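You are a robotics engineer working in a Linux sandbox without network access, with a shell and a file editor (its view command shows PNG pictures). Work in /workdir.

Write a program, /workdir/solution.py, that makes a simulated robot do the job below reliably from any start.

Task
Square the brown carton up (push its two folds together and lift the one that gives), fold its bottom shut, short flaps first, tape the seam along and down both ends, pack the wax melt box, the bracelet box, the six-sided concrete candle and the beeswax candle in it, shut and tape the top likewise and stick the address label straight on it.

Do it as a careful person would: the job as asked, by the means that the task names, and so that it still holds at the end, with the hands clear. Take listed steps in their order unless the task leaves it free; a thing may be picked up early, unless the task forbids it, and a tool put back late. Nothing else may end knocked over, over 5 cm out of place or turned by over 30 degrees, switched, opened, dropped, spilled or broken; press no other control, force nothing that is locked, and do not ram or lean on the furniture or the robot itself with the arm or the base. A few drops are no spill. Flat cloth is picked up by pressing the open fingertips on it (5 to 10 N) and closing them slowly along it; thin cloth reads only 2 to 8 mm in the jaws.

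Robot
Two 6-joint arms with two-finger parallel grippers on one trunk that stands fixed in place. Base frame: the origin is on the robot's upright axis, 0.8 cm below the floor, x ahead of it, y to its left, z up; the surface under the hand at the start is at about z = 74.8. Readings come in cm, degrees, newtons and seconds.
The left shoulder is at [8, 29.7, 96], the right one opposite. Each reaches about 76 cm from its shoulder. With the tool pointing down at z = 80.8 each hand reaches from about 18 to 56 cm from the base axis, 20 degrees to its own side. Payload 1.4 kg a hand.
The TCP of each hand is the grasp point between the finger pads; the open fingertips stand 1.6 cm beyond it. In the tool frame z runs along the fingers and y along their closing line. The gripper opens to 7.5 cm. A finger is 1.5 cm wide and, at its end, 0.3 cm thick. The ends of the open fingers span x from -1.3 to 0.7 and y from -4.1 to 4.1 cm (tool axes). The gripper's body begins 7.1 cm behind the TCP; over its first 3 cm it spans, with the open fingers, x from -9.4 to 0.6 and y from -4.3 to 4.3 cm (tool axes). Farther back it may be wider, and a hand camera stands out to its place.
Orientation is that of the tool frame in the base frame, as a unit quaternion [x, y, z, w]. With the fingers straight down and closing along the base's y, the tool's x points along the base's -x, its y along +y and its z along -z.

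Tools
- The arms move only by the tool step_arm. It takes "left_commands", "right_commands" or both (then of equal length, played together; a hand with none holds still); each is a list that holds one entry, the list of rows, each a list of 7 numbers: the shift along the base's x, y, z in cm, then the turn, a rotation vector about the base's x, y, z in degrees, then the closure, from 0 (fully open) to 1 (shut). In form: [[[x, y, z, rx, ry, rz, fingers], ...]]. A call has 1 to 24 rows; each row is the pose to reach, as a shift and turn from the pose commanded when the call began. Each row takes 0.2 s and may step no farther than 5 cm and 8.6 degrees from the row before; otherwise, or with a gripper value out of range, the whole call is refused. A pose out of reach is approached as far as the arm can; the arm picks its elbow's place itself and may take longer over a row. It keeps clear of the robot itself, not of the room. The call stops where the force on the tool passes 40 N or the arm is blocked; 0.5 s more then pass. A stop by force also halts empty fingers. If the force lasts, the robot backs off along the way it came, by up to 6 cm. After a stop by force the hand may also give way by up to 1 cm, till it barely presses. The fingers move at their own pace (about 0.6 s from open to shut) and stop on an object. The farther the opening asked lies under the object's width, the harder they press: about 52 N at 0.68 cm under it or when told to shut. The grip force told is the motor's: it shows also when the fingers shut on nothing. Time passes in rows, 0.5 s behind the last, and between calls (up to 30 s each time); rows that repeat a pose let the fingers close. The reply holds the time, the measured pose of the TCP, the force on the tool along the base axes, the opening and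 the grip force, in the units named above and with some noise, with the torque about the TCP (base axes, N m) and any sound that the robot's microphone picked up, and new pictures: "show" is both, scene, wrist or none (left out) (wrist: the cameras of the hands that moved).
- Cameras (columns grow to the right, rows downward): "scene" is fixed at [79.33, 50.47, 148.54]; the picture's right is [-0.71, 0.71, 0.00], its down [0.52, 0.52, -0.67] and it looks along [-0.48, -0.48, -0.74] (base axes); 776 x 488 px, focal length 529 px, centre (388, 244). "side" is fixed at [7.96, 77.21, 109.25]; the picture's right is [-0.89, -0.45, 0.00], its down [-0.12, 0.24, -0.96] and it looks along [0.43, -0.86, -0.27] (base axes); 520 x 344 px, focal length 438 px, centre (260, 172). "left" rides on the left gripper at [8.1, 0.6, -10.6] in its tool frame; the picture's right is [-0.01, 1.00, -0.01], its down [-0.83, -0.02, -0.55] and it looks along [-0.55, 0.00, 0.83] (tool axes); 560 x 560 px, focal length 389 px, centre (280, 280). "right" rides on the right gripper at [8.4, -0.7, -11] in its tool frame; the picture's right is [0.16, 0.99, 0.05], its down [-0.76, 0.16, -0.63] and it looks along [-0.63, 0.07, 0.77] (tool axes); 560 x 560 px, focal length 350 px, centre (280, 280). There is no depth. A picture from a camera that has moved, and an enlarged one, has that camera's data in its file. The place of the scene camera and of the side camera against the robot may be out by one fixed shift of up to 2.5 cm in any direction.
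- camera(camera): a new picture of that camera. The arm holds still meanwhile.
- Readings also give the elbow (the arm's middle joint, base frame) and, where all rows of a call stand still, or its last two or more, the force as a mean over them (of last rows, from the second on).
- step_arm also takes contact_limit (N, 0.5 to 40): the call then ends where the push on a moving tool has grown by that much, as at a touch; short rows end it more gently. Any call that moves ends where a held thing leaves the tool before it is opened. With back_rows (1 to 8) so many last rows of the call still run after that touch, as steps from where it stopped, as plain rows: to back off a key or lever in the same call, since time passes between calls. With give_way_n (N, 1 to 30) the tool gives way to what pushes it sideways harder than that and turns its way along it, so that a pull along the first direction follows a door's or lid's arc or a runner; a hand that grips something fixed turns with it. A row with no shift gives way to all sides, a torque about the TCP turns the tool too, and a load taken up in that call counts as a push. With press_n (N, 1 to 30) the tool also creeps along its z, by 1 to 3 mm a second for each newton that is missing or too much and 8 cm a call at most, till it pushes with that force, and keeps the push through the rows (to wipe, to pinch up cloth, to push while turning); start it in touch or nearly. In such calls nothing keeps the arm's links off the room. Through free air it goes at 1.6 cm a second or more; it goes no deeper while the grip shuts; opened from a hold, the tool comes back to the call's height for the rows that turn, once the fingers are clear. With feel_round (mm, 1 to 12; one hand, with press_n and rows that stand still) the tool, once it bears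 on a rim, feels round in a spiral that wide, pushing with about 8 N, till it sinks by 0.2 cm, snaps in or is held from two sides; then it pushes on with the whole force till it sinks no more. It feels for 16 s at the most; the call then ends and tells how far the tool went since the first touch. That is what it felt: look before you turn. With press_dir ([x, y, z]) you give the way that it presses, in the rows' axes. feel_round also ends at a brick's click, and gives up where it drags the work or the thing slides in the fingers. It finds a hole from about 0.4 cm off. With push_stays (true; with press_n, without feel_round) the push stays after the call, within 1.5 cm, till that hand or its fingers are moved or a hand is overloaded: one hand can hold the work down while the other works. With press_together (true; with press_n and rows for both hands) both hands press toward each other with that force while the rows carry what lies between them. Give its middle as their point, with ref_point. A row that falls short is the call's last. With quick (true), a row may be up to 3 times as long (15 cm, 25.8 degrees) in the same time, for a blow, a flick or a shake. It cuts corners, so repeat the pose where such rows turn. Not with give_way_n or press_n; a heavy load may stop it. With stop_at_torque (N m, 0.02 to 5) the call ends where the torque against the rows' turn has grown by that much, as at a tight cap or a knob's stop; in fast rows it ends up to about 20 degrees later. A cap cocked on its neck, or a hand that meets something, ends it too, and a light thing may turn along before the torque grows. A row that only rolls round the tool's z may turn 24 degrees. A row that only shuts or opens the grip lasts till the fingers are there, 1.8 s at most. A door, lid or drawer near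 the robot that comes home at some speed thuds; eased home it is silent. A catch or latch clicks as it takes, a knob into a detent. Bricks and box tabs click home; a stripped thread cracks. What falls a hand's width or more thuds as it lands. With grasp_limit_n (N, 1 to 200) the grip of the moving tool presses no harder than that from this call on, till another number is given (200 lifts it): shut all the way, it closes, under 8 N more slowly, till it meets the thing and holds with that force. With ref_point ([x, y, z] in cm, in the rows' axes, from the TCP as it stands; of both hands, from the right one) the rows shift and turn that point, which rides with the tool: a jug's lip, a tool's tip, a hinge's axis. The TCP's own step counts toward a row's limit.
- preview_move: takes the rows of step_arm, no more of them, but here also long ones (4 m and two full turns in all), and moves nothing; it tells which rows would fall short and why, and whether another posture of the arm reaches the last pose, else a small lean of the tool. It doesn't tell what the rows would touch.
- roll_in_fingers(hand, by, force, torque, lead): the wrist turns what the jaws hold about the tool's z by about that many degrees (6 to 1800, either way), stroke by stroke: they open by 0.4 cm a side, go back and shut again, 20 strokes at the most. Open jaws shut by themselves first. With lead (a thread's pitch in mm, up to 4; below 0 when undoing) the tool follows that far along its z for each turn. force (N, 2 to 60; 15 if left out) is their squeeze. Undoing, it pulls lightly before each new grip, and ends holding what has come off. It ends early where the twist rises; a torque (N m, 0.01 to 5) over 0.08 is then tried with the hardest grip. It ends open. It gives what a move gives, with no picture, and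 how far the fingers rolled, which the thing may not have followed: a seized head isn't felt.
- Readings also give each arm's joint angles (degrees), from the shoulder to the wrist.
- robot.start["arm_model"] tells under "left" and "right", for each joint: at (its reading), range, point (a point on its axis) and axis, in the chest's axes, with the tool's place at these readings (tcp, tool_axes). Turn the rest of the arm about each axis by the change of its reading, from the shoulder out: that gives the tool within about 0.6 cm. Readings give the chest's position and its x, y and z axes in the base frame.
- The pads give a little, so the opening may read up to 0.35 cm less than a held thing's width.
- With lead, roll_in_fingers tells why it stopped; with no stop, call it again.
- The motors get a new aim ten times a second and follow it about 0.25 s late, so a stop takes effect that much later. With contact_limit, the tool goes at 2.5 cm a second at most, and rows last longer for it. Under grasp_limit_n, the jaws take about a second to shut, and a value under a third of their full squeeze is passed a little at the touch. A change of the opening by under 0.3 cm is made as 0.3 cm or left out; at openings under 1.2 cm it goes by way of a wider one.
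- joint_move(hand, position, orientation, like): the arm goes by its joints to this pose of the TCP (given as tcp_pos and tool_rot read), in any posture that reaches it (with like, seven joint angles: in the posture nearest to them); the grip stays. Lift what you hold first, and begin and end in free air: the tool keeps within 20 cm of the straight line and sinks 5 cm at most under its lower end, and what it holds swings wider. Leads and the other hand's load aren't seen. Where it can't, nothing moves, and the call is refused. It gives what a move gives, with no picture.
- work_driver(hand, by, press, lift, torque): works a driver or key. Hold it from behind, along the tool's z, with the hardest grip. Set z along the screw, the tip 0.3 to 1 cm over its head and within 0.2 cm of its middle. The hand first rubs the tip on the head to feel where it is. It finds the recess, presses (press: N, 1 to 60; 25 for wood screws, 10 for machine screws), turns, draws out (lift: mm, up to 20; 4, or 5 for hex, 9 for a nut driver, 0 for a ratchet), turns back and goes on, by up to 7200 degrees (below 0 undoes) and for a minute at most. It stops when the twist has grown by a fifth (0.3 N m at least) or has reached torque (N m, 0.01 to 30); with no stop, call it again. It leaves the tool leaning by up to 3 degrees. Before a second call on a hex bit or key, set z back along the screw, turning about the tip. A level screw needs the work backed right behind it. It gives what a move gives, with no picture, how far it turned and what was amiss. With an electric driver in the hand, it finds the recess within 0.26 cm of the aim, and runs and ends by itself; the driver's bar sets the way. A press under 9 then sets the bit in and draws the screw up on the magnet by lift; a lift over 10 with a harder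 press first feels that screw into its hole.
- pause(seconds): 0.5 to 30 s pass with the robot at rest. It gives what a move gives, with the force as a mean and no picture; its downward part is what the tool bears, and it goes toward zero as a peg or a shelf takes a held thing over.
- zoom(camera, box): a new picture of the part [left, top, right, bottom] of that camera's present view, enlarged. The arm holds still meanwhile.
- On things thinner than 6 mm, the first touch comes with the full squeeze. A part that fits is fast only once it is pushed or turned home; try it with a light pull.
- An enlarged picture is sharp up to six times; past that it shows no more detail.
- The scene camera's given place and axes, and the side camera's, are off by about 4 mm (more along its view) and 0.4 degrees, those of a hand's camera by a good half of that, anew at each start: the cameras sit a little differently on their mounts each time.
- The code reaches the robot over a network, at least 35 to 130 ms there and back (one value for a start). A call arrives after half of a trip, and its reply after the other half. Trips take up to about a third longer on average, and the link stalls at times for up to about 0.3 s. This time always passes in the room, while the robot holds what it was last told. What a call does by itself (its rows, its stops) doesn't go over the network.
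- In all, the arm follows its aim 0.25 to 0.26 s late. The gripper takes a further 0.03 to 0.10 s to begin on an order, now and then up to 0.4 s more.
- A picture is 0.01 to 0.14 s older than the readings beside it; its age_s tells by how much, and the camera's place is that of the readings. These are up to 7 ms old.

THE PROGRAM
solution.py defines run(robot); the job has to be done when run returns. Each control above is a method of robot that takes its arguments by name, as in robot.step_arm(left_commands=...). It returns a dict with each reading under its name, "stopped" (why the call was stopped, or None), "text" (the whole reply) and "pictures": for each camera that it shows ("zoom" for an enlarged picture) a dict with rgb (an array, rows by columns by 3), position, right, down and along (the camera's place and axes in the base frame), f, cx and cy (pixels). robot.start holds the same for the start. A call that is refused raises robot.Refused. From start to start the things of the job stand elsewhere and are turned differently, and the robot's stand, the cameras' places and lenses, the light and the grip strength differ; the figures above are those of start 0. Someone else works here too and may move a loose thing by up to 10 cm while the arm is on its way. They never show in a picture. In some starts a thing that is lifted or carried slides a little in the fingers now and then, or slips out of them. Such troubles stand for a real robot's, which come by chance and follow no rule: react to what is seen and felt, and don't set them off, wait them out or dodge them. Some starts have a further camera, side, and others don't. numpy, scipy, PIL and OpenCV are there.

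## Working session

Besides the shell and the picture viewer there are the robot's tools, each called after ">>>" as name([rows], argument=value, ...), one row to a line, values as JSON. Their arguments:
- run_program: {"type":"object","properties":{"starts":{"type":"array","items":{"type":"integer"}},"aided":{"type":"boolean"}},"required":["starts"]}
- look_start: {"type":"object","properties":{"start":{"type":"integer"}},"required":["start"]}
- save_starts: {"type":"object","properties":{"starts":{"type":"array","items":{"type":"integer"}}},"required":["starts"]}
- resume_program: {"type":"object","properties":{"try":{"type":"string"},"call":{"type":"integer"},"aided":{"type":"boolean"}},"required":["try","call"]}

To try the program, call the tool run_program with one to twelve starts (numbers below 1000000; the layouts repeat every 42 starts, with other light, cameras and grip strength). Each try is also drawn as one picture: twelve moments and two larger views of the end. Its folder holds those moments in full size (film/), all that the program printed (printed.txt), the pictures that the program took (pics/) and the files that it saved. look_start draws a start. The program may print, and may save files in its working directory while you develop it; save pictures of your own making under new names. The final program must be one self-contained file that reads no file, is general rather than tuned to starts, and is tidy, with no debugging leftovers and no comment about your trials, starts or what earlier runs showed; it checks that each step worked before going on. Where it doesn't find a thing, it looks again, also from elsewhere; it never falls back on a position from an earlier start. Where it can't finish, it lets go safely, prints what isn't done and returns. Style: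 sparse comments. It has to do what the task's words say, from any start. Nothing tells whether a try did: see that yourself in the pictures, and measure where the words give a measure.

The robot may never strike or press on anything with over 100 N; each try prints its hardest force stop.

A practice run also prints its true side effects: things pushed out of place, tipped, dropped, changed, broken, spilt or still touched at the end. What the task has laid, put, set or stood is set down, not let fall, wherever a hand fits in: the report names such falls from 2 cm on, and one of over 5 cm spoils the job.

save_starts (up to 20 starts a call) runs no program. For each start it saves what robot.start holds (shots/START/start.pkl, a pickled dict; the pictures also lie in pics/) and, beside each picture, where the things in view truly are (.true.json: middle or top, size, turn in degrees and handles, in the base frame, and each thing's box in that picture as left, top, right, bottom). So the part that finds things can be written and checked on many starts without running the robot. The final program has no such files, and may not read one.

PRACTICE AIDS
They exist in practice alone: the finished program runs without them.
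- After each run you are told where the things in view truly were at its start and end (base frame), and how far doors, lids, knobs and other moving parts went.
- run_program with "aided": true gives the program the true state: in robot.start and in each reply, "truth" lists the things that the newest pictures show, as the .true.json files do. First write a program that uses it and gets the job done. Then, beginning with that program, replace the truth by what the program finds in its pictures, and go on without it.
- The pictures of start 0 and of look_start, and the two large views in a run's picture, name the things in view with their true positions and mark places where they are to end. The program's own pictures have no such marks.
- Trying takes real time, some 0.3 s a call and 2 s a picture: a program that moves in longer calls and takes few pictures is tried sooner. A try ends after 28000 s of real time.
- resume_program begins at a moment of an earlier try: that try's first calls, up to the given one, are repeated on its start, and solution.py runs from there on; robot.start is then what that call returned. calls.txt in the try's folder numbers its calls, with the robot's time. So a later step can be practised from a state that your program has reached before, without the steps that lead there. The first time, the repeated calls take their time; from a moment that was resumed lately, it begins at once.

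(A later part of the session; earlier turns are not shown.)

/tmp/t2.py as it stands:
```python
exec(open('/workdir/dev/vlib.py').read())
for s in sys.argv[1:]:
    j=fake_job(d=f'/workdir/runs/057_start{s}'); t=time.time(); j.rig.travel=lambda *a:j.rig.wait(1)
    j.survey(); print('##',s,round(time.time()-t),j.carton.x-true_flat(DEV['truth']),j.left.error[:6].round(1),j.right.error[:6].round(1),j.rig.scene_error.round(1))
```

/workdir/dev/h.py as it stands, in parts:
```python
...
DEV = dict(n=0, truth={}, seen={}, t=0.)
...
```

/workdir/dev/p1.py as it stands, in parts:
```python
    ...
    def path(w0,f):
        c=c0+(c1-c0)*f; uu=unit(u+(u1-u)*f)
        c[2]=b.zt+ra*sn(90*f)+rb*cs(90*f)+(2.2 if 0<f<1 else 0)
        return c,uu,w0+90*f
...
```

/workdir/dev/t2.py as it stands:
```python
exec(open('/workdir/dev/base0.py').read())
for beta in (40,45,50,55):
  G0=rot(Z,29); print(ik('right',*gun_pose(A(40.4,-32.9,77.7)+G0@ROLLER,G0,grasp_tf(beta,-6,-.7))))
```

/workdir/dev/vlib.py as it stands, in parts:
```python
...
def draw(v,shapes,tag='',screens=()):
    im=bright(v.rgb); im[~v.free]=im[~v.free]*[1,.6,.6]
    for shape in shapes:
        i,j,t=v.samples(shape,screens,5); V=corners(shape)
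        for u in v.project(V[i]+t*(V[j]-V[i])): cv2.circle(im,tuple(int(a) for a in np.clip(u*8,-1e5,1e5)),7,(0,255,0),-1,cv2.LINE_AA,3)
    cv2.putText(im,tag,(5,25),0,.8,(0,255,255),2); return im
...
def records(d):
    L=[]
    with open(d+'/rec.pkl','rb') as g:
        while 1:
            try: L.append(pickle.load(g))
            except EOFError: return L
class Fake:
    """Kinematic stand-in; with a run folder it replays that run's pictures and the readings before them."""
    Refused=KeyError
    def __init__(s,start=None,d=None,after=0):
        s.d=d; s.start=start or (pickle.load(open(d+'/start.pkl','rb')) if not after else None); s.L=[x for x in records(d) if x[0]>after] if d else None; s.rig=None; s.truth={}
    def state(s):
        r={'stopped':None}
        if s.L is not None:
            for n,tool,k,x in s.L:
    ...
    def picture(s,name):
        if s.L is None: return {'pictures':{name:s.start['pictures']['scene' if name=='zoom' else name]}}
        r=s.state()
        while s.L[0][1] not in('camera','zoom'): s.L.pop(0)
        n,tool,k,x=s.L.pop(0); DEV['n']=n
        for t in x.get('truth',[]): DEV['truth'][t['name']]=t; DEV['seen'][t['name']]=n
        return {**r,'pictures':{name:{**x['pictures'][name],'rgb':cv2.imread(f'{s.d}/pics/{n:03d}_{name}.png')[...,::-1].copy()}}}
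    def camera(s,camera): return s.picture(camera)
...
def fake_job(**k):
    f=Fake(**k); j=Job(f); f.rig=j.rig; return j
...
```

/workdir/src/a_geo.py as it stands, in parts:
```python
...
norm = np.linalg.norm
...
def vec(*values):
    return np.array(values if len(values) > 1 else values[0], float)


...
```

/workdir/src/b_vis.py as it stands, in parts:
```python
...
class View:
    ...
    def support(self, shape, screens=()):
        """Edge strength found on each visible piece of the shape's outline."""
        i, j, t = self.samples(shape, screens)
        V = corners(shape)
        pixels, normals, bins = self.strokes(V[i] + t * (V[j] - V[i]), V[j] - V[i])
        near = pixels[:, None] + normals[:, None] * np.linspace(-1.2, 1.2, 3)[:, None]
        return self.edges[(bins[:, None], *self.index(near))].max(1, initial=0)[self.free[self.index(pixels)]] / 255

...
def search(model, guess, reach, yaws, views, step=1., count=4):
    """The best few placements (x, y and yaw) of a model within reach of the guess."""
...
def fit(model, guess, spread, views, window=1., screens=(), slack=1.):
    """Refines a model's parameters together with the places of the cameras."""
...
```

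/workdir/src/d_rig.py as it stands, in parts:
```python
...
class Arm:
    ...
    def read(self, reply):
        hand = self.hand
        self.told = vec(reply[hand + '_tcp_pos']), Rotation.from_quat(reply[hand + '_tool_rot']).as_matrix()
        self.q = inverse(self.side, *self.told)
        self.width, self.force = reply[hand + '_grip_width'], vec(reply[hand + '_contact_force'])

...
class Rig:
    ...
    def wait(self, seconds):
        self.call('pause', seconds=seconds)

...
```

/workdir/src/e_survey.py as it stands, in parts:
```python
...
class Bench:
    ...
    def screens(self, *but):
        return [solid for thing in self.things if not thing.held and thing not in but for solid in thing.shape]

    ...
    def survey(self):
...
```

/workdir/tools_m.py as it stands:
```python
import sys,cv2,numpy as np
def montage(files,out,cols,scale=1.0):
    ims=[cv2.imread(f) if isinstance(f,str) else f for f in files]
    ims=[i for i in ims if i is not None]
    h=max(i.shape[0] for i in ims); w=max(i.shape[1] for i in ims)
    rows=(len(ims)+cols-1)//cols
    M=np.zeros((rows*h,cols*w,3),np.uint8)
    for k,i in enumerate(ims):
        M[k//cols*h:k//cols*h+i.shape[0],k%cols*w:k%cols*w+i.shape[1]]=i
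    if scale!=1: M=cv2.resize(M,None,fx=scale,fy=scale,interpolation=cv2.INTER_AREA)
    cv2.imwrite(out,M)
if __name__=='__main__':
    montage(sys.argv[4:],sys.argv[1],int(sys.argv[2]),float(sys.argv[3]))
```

```bash
cd /workdir; python3 - <<'E'
s=open('dev/vlib.py').read()
s=s.replace("cv2.imread(f'{s.d}/pics/{n:03d}_{name}.png')","cv2.imread(pic_files(s.d)[n])")
s=s.replace("class Fake:","""import functools
@functools.cache
def pic_files(d):
    F=sorted((f for f in glob.glob(d+'/pics/*.png') if '/000_' not in f),key=lambda f:int(os.path.basename(f).split('_')[0]))
    N=[x[0] for x in records(d) if x[1] in('camera','zoom')]; assert len(F)>=len(N),(len(F),len(N)); return dict(zip(N,F[len(F)-len(N):]))
class Fake:""")
open('dev/vlib.py','w').write(s)
E
export OMP_NUM_THREADS=1; python3 /tmp/t2.py 2 3 4 6 7 > /tmp/o1 2>&1 & python3 /tmp/t2.py 9 12 15 16 19 > /tmp/o2 2>&1; wait; cat /tmp/o1 /tmp/o2 | sed 's/\([0-9]\.[0-9][0-9]\)[0-9]*/\1/g' | awk 'NR%4!=1'
```

```text
41 rev 0.27 0.51 [0.53 0.58 0.5  0.54 0.59 0.46 0.6  0.56 0.49 0.42 0.42 0.45 0.65]
41 calibrated [ 47.5    6.85  73.81 -91.67   2.1 ] 13 2.83 [0.6 1.2 1.2 1.  0.7 1.2 0.9 0.9 1.5 1.5 2.3 2.5 0.3]
## 2 7 [-0.    0.05 -0.31 -0.67  0.  ] [-0.3  0.3  0.7  0.2 -0.4  2.4] [-0.   0.5  0.3 -1.1 -0.2 -1.7] [-0.8 -1.  -0.8 -0.1  0.2 -0.1]
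40 rev 0.33 0.53 [0.66 0.61 0.63 0.62 0.57 0.59 0.58 0.53 0.45 0.54 0.56 0.46 0.59]
40 calibrated [ 47.37  -0.43  75.11 -70.93   2.1 ] 13 4.41 [0.5 0.7 0.6 1.5 1.6 1.3 1.5 0.6 1.2 1.1 1.9 1.5 0.7]
## 3 6 [-0.33  0.17  0.19  0.07  0.  ] [-0.4 -0.2  0.7  1.8 -1.7 -3.5] [-0.4  0.4  0.2 -0.9 -2.3 -0.4] [-0.9  0.6 -0.7 -0.1  0.2  0.3]
41 rev 0.32 0.58 [0.63 0.66 0.56 0.68 0.52 0.5  0.64 0.66 0.61 0.58 0.57 0.53 0.6 ]
41 calibrated [ 32.47  -1.16  73.52 -21.34   2.1 ] 13 4.00 [1.8 1.  2.4 1.  1.3 1.1 1.9 2.  0.9 2.4 1.6 1.6 0.2]
## 4 6 [-0.33  0.04  0.2  -0.34  0.  ] [-0.1  0.1  0.2  0.2 -1.9 -2.7] [ 0.   0.5 -0.2  1.4 -0.1  0.2] [ 0.2 -1.  -0.9  0.1  0.  -0. ]
40 rev 0.34 0.57 [0.6  0.66 0.66 0.65 0.68 0.55 0.61 0.59 0.44 0.54 0.48 0.46 0.64]
40 calibrated [ 53.26  17.78  74.29 -99.9    2.1 ] 13 3.24 [0.7 1.3 1.  2.4 1.5 1.3 1.  2.4 1.9 1.3 0.8 1.9 0.9]
## 6 6 [-0.14  0.08 -0.43  0.1   0.  ] [ 0.   0.6 -0.1 -1.4  1.4 -0.5] [-0.1  0.5  0.2  2.2  0.4  0.9] [ 0.2 -0.2 -1.  -0.1  0.1 -0.1]
40 rev 0.33 0.53 [0.61 0.58 0.51 0.45 0.59 0.57 0.47 0.47 0.44 0.42 0.54 0.53 0.54]
40 calibrated [ 41.45  -6.46  73.41 -97.11   2.1 ] 13 4.40 [0.8 1.5 1.6 1.7 1.  0.9 1.1 0.7 1.3 1.  1.2 0.9 0.7]
## 7 6 [ 0.25  0.34 -0.11 -0.11  0.  ] [-0.4  0.2  0.8  1.4  0.7 -0.5] [-0.2  0.1 -0.2 -3.2 -2.9 -1.4] [ 0.5  2.  -0.4  0.1  0.   0.3]
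40 rev 0.29 0.54 [0.53 0.57 0.57 0.43 0.55 0.53 0.63 0.59 0.51 0.52 0.48 0.59 0.64]
40 calibrated [ 42.67   6.78  74.63 -70.39   2.1 ] 13 4.54 [1.4 1.2 1.2 1.  0.8 1.4 0.7 0.9 0.9 0.9 1.4 0.8 0.6]
## 9 7 [-0.33 -0.22 -0.09 -0.39  0.  ] [ 0.5 -0.2  0.1 -0.6  2.4 -2.1] [-0.3  0.7  0.   2.5 -0.5 -2.5] [-0.8  1.6 -0.1  0.1  0.  -0. ]
40 rev 0.34 0.57 [0.59 0.54 0.48 0.53 0.56 0.55 0.52 0.6  0.68 0.58 0.51 0.68 0.62]
40 calibrated [  50.82   17.15   73.74 -124.31    2.1 ] 13 3.27 [1.5 1.5 1.7 1.  1.9 1.3 2.6 1.1 0.9 1.6 1.8 1.4 0.7]
## 12 6 [ 0.42 -0.55 -0.28 -0.31  0.  ] [-0.3  0.4  0.5 -2.3 -1.   0.3] [-0.5  0.2  0.2  1.4  0.1  0.8] [-0.8  0.9 -1.1  0.1  0.  -0. ]
40 rev 0.37 0.59 [0.54 0.65 0.65 0.67 0.67 0.66 0.57 0.6  0.46 0.55 0.54 0.5  0.6 ]
40 calibrated [ 51.49  15.08  73.81 -73.01   2.1 ] 13 3.47 [0.8 1.6 0.9 1.  1.1 0.8 1.  0.7 0.7 1.1 1.1 1.1 0.6]
## 15 7 [ 0.39 -0.12 -0.11 -0.01  0.  ] [-0.2  0.4  0.2 -1.3 -1.4 -1.7] [ 0.2  0.1 -0.  -0.9  2.  -0.6] [-0.8 -1.4 -0.7 -0.3  0.1 -0.2]
40 rev 0.29 0.57 [0.6  0.6  0.53 0.58 0.57 0.61 0.67 0.6  0.53 0.55 0.55 0.59 0.52]
40 calibrated [ 39.72   3.53  74.59 -77.19   2.1 ] 13 3.55 [1.  1.1 0.8 1.3 0.9 1.  1.3 0.8 1.  0.8 1.1 0.7 0.7]
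## 16 6 [-1.48 -0.07  0.17 -1.19  0.  ] [ 0.1  0.1  0.6  1.5 -1.  -1.6] [-0.4  0.6  0.1  4.  -0.5  1.9] [ 0.5 -0.8  0.3 -0.  -0.1  0.2]
40 rev 0.30 0.56 [0.68 0.64 0.61 0.61 0.63 0.6  0.49 0.49 0.51 0.45 0.46 0.44 0.68]
40 calibrated [  44.24    4.12   73.65 -123.09    2.1 ] 13 3.54 [1.2 0.9 1.2 1.6 1.3 1.1 0.8 0.5 1.6 1.  1.1 1.  0.5]
## 19 6 [ 0.04 -0.38 -0.27 -0.09  0.  ] [-0.1  0.6 -0.3 -1.9 -1.8  3.9] [-0.3 -0.   0.2  1.1 -0.1 -1.1] [ 0.9  0.6  0.4 -0.  -0.  -0.2]
```

```bash
cd /workdir; cat > /tmp/t3.py <<'E'
exec(open('/workdir/dev/vlib.py').read())
def log(*a): pass
for s in sys.argv[1:]:
    j=fake_job(d=f'/workdir/runs/057_start{s}'); t=time.time(); j.rig.travel=lambda *a:j.rig.wait(1); DEV['truth']={}
    j.survey(); V=j.views; z=j.level; T=DEV['truth']; print('##',s)
    def go(name,model,guess,reach,yaws,spread,vs,step,count,true=()):
        t=time.time(); C=search(model,guess,vec(reach),yaws,[V[i] for i in vs],step,count); t1=time.time()-t; o=[]
        for x in C:
            use=sorted(V,key=lambda v:-len(v.support(model(x),j.screens())))[:5]
            F=fit(model,x,spread,use,step,j.screens()); o.append(F)
        o2=sorted(enumerate(o),key=lambda F:-F[1].evidence)
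        print(name,'%.1f %.1f'%(t1,time.time()-t),*[f"{k}:{F.evidence:.2f}"+('*' if any(norm(F.x[:2]-T[n]['centre'][:2])<2 for n in true) else str(F.x[:2].round())) for k,F in o2[:5]],o2[0][1].x.round(1))
        return o2[0][1].x
    xs=[go('table',table_shape,vec(26,0,z,0,69.3,119.6),(14,21),range(-12,13,2),(3,3,0,3,.5,.5),(0,6,14,16,19),2,3)]
    xs+=[go('gun',gun_shape,vec(50,-35,z+2.9,0,0,0),(28,28),range(-90,91,12),(1.5,1.5,0,6,0,0),(15,16,18),1.5,3,['red tape gun'])]
    xs+=[go('feeder',feeder_shape,vec(50,-45,z+7.5,0),(28,21),range(-90,91,12),(1.5,1.5,.2,6),(15,16,18),1.5,3,['address label'])]
    xs+=[go('box',box_shape,vec(48,27,z,0,8.1,5.4,2.8),(28,35),range(0,180,15),(1,1,0,8,.6,.4,.3),(0,13,14,17),1,6,['wax melt box','bracelet box'])]
    xs+=[go('hex',hex_shape,vec(48,27,z,0,5,5,4.3),(28,35),range(0,60,15),(1,1,0,8,0,.3,.3),(0,13,14,17),1,6,['six-sided concrete candle'])]
    xs+=[go('bees',pillar_shape,vec(48,27,z,0,4.2,4.2,7.6),(28,35),[0],(1,1,0,0,0,.3,.4),(0,13,14,17),1,6,['beeswax candle'])]
    for i in (13,19): cv2.imwrite(f'/tmp/im_{s}_{i}.png',cv2.resize(draw(V[i],[m(x) for m,x in zip((table_shape,gun_shape,feeder_shape,box_shape,hex_shape,pillar_shape),xs)],s),(480,480) if i<19 else (480,302),interpolation=cv2.INTER_AREA))
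E
export OMP_NUM_THREADS=1; python3 /tmp/t3.py 2 3 4 6 7 > /tmp/o1 2>&1 & python3 /tmp/t3.py 9 12 15 16 19 > /tmp/o2 2>&1; wait; cat /tmp/o1 /tmp/o2 | tr -s ' '
```

```text
## 2
table 0.2 0.6 0:0.78[33. -2.] 1:0.52[35. 25.] 2:0.33[29. -7.] [ 33.3 -2.4 73.8 -2.6 69.6 119.6]
gun 1.4 1.8 0:0.70* 1:0.48[ 62. -30.] 2:0.46[ 61. -22.] [ 57.9 -27.6 76.7 13.2 0. 0. ]
feeder 0.6 1.0 0:0.73* 2:0.31* 1:0.29[ 52. -43.] [ 51.1 -45.9 81.3 17.3]
box 0.7 1.3 0:0.76* 2:0.72* 5:0.67* 1:0.45[38. 5.] 3:0.38[38. 0.] [ 61.2 30.7 73.8 134.8 7.8 5.6 2.7]
hex 0.3 0.9 0:0.67* 1:0.34[62. 30.] 2:0.28[62. 31.] 5:0.27[30. 45.] 3:0.24[38. 21.] [49. 27.3 73.8 28.8 5. 5.1 4.3]
bees 0.1 0.7 3:0.34[26. 24.] 0:0.31[49. 29.] 5:0.26[28. 44.] 4:0.22[32. 8.] 1:0.17[37. 0.] [26.4 24.4 73.8 0. 4.2 4.3 7.6]
## 3
table 0.2 0.6 2:0.74[32. -9.] 1:0.59[32. 3.] 0:0.56[33. 13.] [ 32.1 -9.4 75.1 -1.4 69.6 119.2]
gun 1.4 1.8 0:0.67* 2:0.49* 1:0.47[ 56. -37.] [ 52.6 -31.1 78. -50.7 0. 0. ]
feeder 0.6 0.9 0:0.71* 1:0.37[ 75. -51.] 2:0.32[ 74. -46.] [ 71.8 -48.6 82.6 -4.4]
box 0.7 1.3 0:0.75* 1:0.69* 2:0.50* 4:0.39* 3:0.38[30. 44.] [ 56.7 25.2 75.1 103.9 7.1 5.1 2.6]
hex 0.3 0.8 1:0.66* 0:0.65* 2:0.31[42. 42.] 3:0.30[42. 43.] 4:0.28[26. 38.] [44.8 20.8 75.1 -9.2 5. 5.1 4.3]
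bees 0.1 0.6 0:0.66* 4:0.34[29. 19.] 5:0.28[36. 54.] 3:0.27[30. 28.] 2:0.20[46. 24.] [40.7 43.8 75.1 0. 4.2 4.2 7.4]
## 4
table 0.2 0.6 0:0.63[20. -4.] 1:0.63[20. -4.] 2:0.46[37. -6.] [ 19.7 -4.5 73.5 -2.6 70.1 120.1]
gun 1.3 1.8 0:0.71* 1:0.52[ 43. -35.] 2:0.52[ 40. -34.] [ 39.5 -28.7 76.4 -52.1 0. 0. ]
feeder 0.6 1.0 0:0.71* 1:0.39[ 60. -42.] 2:0.31* [ 58.5 -39.9 81.2 -6.1]
box 0.7 1.2 0:0.77* 1:0.73* 4:0.68* 2:0.59* 3:0.47* [55.7 17.1 73.5 37.7 8.6 5.3 2.5]
hex 0.3 0.8 1:0.67* 0:0.65* 4:0.27[57. 18.] 2:0.26[41. 42.] 3:0.17[45. 18.] [35.6 27.1 73.5 24. 5. 5.2 4.4]
bees 0.1 0.6 0:0.73* 3:0.34[65. 62.] 5:0.26[61. 60.] 2:0.22[54. 16.] 1:0.20[42. 41.] [43.4 21. 73.5 0. 4.2 4.3 7.7]
## 6
table 0.3 0.6 1:0.75[32. 4.] 0:0.75[32. 4.] 2:0.22[40. 9.] [ 32. 4.4 74.3 4.8 69.4 119.6]
gun 1.3 1.7 0:0.72* 1:0.50[ 58. -18.] 2:0.44[ 55. -11.] [ 55.6 -17.5 77.2 44.7 0. 0. ]
feeder 0.6 0.9 0:0.72* 1:0.43[ 65. -37.] 2:0.33[ 27. -34.] [ 63.4 -34. 81.7 -15.2]
box 0.7 1.2 0:0.72* 1:0.71* 4:0.43[43. 13.] 5:0.41[45. 26.] 3:0.40[61. 15.] [ 44.9 54.8 74.3 136.5 7.9 5.7 3. ]
hex 0.2 0.8 0:0.63* 2:0.36[36. 41.] 1:0.35[36. 42.] 4:0.33[47. 53.] 3:0.32[36. 42.] [54.8 34.8 74.3 16.4 5. 4.6 3.9]
bees 0.1 0.6 0:0.69* 1:0.39[54. 36.] 3:0.33[26. 42.] 2:0.30[45. 55.] 5:0.28[30. -4.] [36. 41.9 74.3 0. 4.2 3.8 7.2]
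## 7
table 0.3 0.6 0:0.58[ 19. -13.] 2:0.41[ 19. -18.] 1:0.27[22. 17.] [ 19.3 -12.9 73.4 -6.7 69.4 119.2]
gun 1.3 1.7 0:0.69* 1:0.51[ 47. -44.] 2:0.48[ 45. -43.] [ 43.7 -39.9 76.3 -12.8 0. 0. ]
feeder 0.6 0.9 0:0.72* 1:0.39[ 32. -62.] 2:0.20[ 46. -37.] [ 31.1 -58.9 80.8 -31.2]
box 0.6 1.2 1:0.80* 0:0.71* 4:0.42[31. -5.] 2:0.42[32. -7.] 5:0.41[33. -7.] [49.4 15.7 73.4 22.8 8.5 5.2 2.5]
hex 0.2 0.8 0:0.60* 2:0.33[35. 12.] 1:0.31[35. 12.] 4:0.28* 5:0.18[56. 25.] [41.1 36. 73.4 12.5 5. 4.8 4.1]
bees 0.1 0.6 0:0.73* 1:0.39[41. 35.] 2:0.22[67. 11.] 4:0.21[69. 46.] 3:0.20[31. -2.] [34.7 12.5 73.4 0. 4.2 4. 7.1]
## 9
table 0.3 0.7 0:0.81[27. -5.] 1:0.60[25. 14.] 2:0.32[30. -3.] [ 27.1 -4.9 74.6 5.6 69.5 119.4]
gun 1.3 1.8 0:0.72* 1:0.50[ 53. -27.] 2:0.47[ 50. -20.] [ 50. -26.1 77.5 36.6 0. 0. ]
feeder 0.6 1.0 0:0.73* 1:0.32[ 59. -44.] 2:0.26[ 23. -51.] [ 59.3 -46.5 82.1 41. ]
box 0.7 1.2 2:0.76* 0:0.71* 1:0.69* 3:0.68* 4:0.41[51. 8.] [ 62.2 1.5 74.6 109.9 8.8 5.4 2.5]
hex 0.3 0.8 0:0.66* 1:0.66* 5:0.37[22. 24.] 4:0.33[49. 47.] 3:0.31[23. 9.] [37.1 27.9 74.6 -4.1 5. 5. 4.3]
bees 0.1 0.6 1:0.69* 3:0.37[23. 15.] 5:0.35[22. 24.] 0:0.33[38. 29.] 4:0.28[30. 58.] [49.1 47.7 74.6 0. 4.2 4.1 7.5]
## 12
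table 0.3 0.7 0:0.75[27. 6.] 2:0.73[28. 7.] 1:0.50[15. 7.] [ 27.4 5.9 73.7 -6.8 69. 119.7]
gun 1.4 1.9 0:0.72* 1:0.50[ 49. -23.] 2:0.46[ 46. -17.] [ 45.4 -20.7 76.6 4.6 0. 0. ]
feeder 0.6 0.9 0:0.69* 1:0.36[ 51. -39.] 2:0.22* [ 51.2 -37.2 81.3 -6.6]
box 0.7 1.3 0:0.72* 1:0.64* 5:0.56[56. 43.] 4:0.53* 3:0.46[57. 10.] [55.6 44.6 73.7 96.3 8.6 5.2 2.3]
hex 0.3 0.8 0:0.59* 5:0.56* 2:0.46[49. 55.] 4:0.38[29. 37.] 1:0.35[49. 55.] [68.8 33.4 73.7 34.5 5. 4.9 4.1]
bees 0.1 0.6 0:0.73* 4:0.36[69. 33.] 1:0.35[28. 33.] 2:0.31[48. 48.] 3:0.29[29. 40.] [48.6 51.9 73.7 0. 4.2 4. 7.2]
## 15
table 0.3 0.6 0:0.77[33. 4.] 2:0.47[31. 3.] 1:0.41[18. 2.] [ 32.8 3.6 73.8 3.8 69.6 119.2]
gun 1.3 1.8 0:0.71* 1:0.50[ 68. -22.] 2:0.45[ 65. -21.] [ 63.7 -19.1 76.7 -7. 0. 0. ]
feeder 0.6 1.0 0:0.71* 2:0.30[ 60. -39.] 1:0.29* [ 58.7 -38. 81.4 10.3]
box 0.7 1.3 1:0.73* 0:0.71* 4:0.56* 5:0.53[33. 34.] 3:0.46[43. 11.] [34.2 36.4 73.8 86.1 9. 5.5 2.7]
hex 0.2 0.8 1:0.62* 0:0.62* 2:0.33[35. 38.] 3:0.32[48. 49.] 4:0.25[50. 52.] [66.8 19.7 73.8 -7.7 5. 5. 4.3]
bees 0.1 0.6 0:0.70* 2:0.31[66. 20.] 3:0.28[28. 49.] 1:0.27[35. 34.] 4:0.26[49. 38.] [47.7 48.9 73.8 0. 4.2 4.1 7.4]
## 16
table 0.2 0.6 0:0.75[ 26. -11.] 2:0.72[ 25. -11.] 1:0.54[25. 5.] [ 25.5 -11. 74.6 0.9 69.2 119.6]
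gun 1.3 1.8 0:0.70* 1:0.49[ 48. -34.] 2:0.48[ 47. -27.] [ 44. -29.3 77.5 -28.7 0. 0. ]
feeder 0.6 0.9 0:0.71* 1:0.32[ 70. -44.] 2:0.23[ 65. -42.] [ 66.5 -40.5 82.1 -7.9]
box 0.6 1.2 1:0.76* 4:0.72* 0:0.70* 3:0.60[59. 27.] 2:0.41[20. 44.] [48.3 21.9 74.6 43.8 7.5 5.5 2.7]
hex 0.2 0.8 3:0.66* 0:0.65* 1:0.40[49. 37.] 2:0.28[49. 38.] 4:0.28[63. 11.] [ 63.2 10.6 74.6 -27. 5. 5. 4.3]
bees 0.1 0.6 0:0.67* 1:0.35[63. 10.] 3:0.33[47. 34.] 4:0.23[59. 25.] 2:0.18[61. 7.] [48.6 37.3 74.6 0. 4.2 4.2 7.2]
## 19
table 0.3 0.7 0:0.82[ 21. -11.] 1:0.48[ 26. -11.] 2:0.27[ 17. -14.] [ 21.3 -10.7 73.6 -1.1 69.3 119.5]
gun 1.4 1.9 0:0.73* 2:0.52[ 54. -36.] 1:0.48[ 52. -28.] [ 49.6 -33.1 76.5 2.8 0. 0. ]
feeder 0.6 0.9 0:0.75* 1:0.32[ 39. -54.] 2:0.21[ 37. -56.] [ 39. -57.2 81.2 36.2]
box 0.7 1.3 0:0.77* 3:0.73* 2:0.60* 1:0.58* 4:0.29[33. 54.] [53.2 19.6 73.6 67.7 8. 5.9 3. ]
hex 0.3 0.8 0:0.63* 2:0.63* 1:0.38[49. 40.] 5:0.31[53. 37.] 4:0.24[53. 21.] [33.2 27.7 73.6 2.7 5. 5. 4.2]
bees 0.1 0.6 0:0.75* 3:0.29[48. 35.] 2:0.29[33. 28.] 1:0.27[38. 26.] 5:0.25[56. 21.] [50.2 38.9 73.6 0. 4.2 4.1 7.3]
```

```bash
cd /workdir
sed -n '/^def run/,$p' runs/022_start0/solution.py | cut -c1-200 | head -8; grep -E "gave|arc|held|free|off" runs/022_start0/printed.txt runs/029_start0/printed.txt | cut -d: -f2 | sed 's/B \[.*\] T \[[^]]*\]//' | head -12; ls runs/029_start0/film runs/022_start0/film | tr '\n' ' '; python3 - <<'E'
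import sys,glob,cv2
sys.path.insert(0,'/workdir')
from tools_m import montage
F=sorted(glob.glob('/workdir/runs/029_start0/film/*'))
im=cv2.imread(F[0]); print(im.shape)
montage([F[0],F[-1],F[-2]],'/workdir/view/a.png',3,.7)
E
```

```text
def run(robot):
    b=Bot(robot); b.zt=b.truth['brown carton']['foot_top_z'][0]
    drag(b,A(45,9,b.zt),-Y)
    square(b); print('CALL',b.n)
    b.zoom_at('scene',A(44,5,85),30,'a')
    c,u,a=flat(b)
    if wall(b)<50: return
    turn(b,c,A(40,5,0),u,-Y)
29 gave 25 [45.0, 8.9, 75.6] -89.0 2 w 2.0  F [-4. 19. -0.] [  8. -18.  -1.]
31 arc [44.5, 10.1, 75.0] -88.0 0 w 85.1  F [ 2. 10.  4.] [-10.  -6.   3.]
32 arc [44.6, 9.2, 76.1] -89.0 6 w 135.0  F [-2.  7. 15.] [  3. -10.  16.]
33 arc [44.6, 9.1, 76.0] -89.0 6 w 106.3  F [ 1.  6. 14.] [11.  5.  1.]
34 off [44.9, 8.9, 76.0] -87.0 5 w 76.1  F [-2.  2. 15.] [-1.  0. -3.]
35 free [44.9, 9.0, 75.0] -87.0 0 w 74.5  F [-6. -4.  2.] [9. 3. 0.]
39 held [45.1, 8.9, 75.0] -86.0 0 w 90.2  F [-2.  7.  1.] [-1. -8.  6.]
43 off [44.2, 8.2, 75.0] -83.0 0 w 51.8  F [4. 2. 1.] [-0.  1. -2.]
32 held 0 [44.6, 9.2, 76.1] -89.0 6 w 135.0  F [-2.  7. 14.] [  3. -10.  16.]
33 free [44.5, 9.0, 76.0] -89.0 5 w 75.8  F [-3.  4. 14.] [ 5.  3. -1.]
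35 held 0 [44.9, 8.7, 76.2] -88.0 6 w 135.0  F [-0.  4. 11.] [ -2. -14.  18.]
36 free [44.8, 8.6, 76.0] -88.0 6 w 82.0  F [-1.  2. 13.] [ 3.  2. -2.]
runs/029_start0/film: 00_0s.png 01_12s.png 02_18s.png 03_29s.png 04_41s.png 05_50s.png 06_66s.png 07_76s.png 08_92s.png 09_128s.png 10_138s.png 11_169s.png (400, 640, 3)ls: cannot access 'runs/022_start0/film': No such file or directory
```

View /workdir/view/a.png

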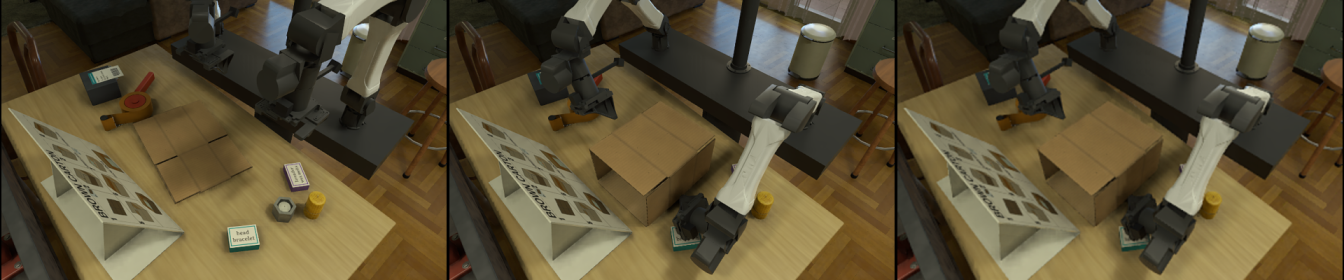

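```bash
cd /workdir && ls && ls src dev && wc -l src/*.py
```

```text
__pycache__
dev
pics
runs
shots
solution.py
src
start0
tools_m.py
view
dev:
b.sh
base0.py
e1.py
e10.py
e11.py
e12.py
e13.py
e14.py
e15.py
e16.py
e17.py
e18.py
e19.py
e2.py
e20.py
e21.py
e22.py
e3.py
e4.py
e5.py
e6.py
e7.py
e8.py
e9.py
geo.py
h.py
lg.py
m1.py
m2.py
mk.sh
ortho.py
p1.py
p2.py
p3.py
t1.py
t2.py
t3.py
t4.py
t5.py
t6.py
t7.py
t8.py
v.py
vlib.py

src:
a_geo.py
b_vis.py
c_models.py
d_rig.py
e_survey.py
y_run.py
  144 src/a_geo.py
  273 src/b_vis.py
   77 src/c_models.py
  268 src/d_rig.py
  101 src/e_survey.py
    4 src/y_run.py
  867 total
```

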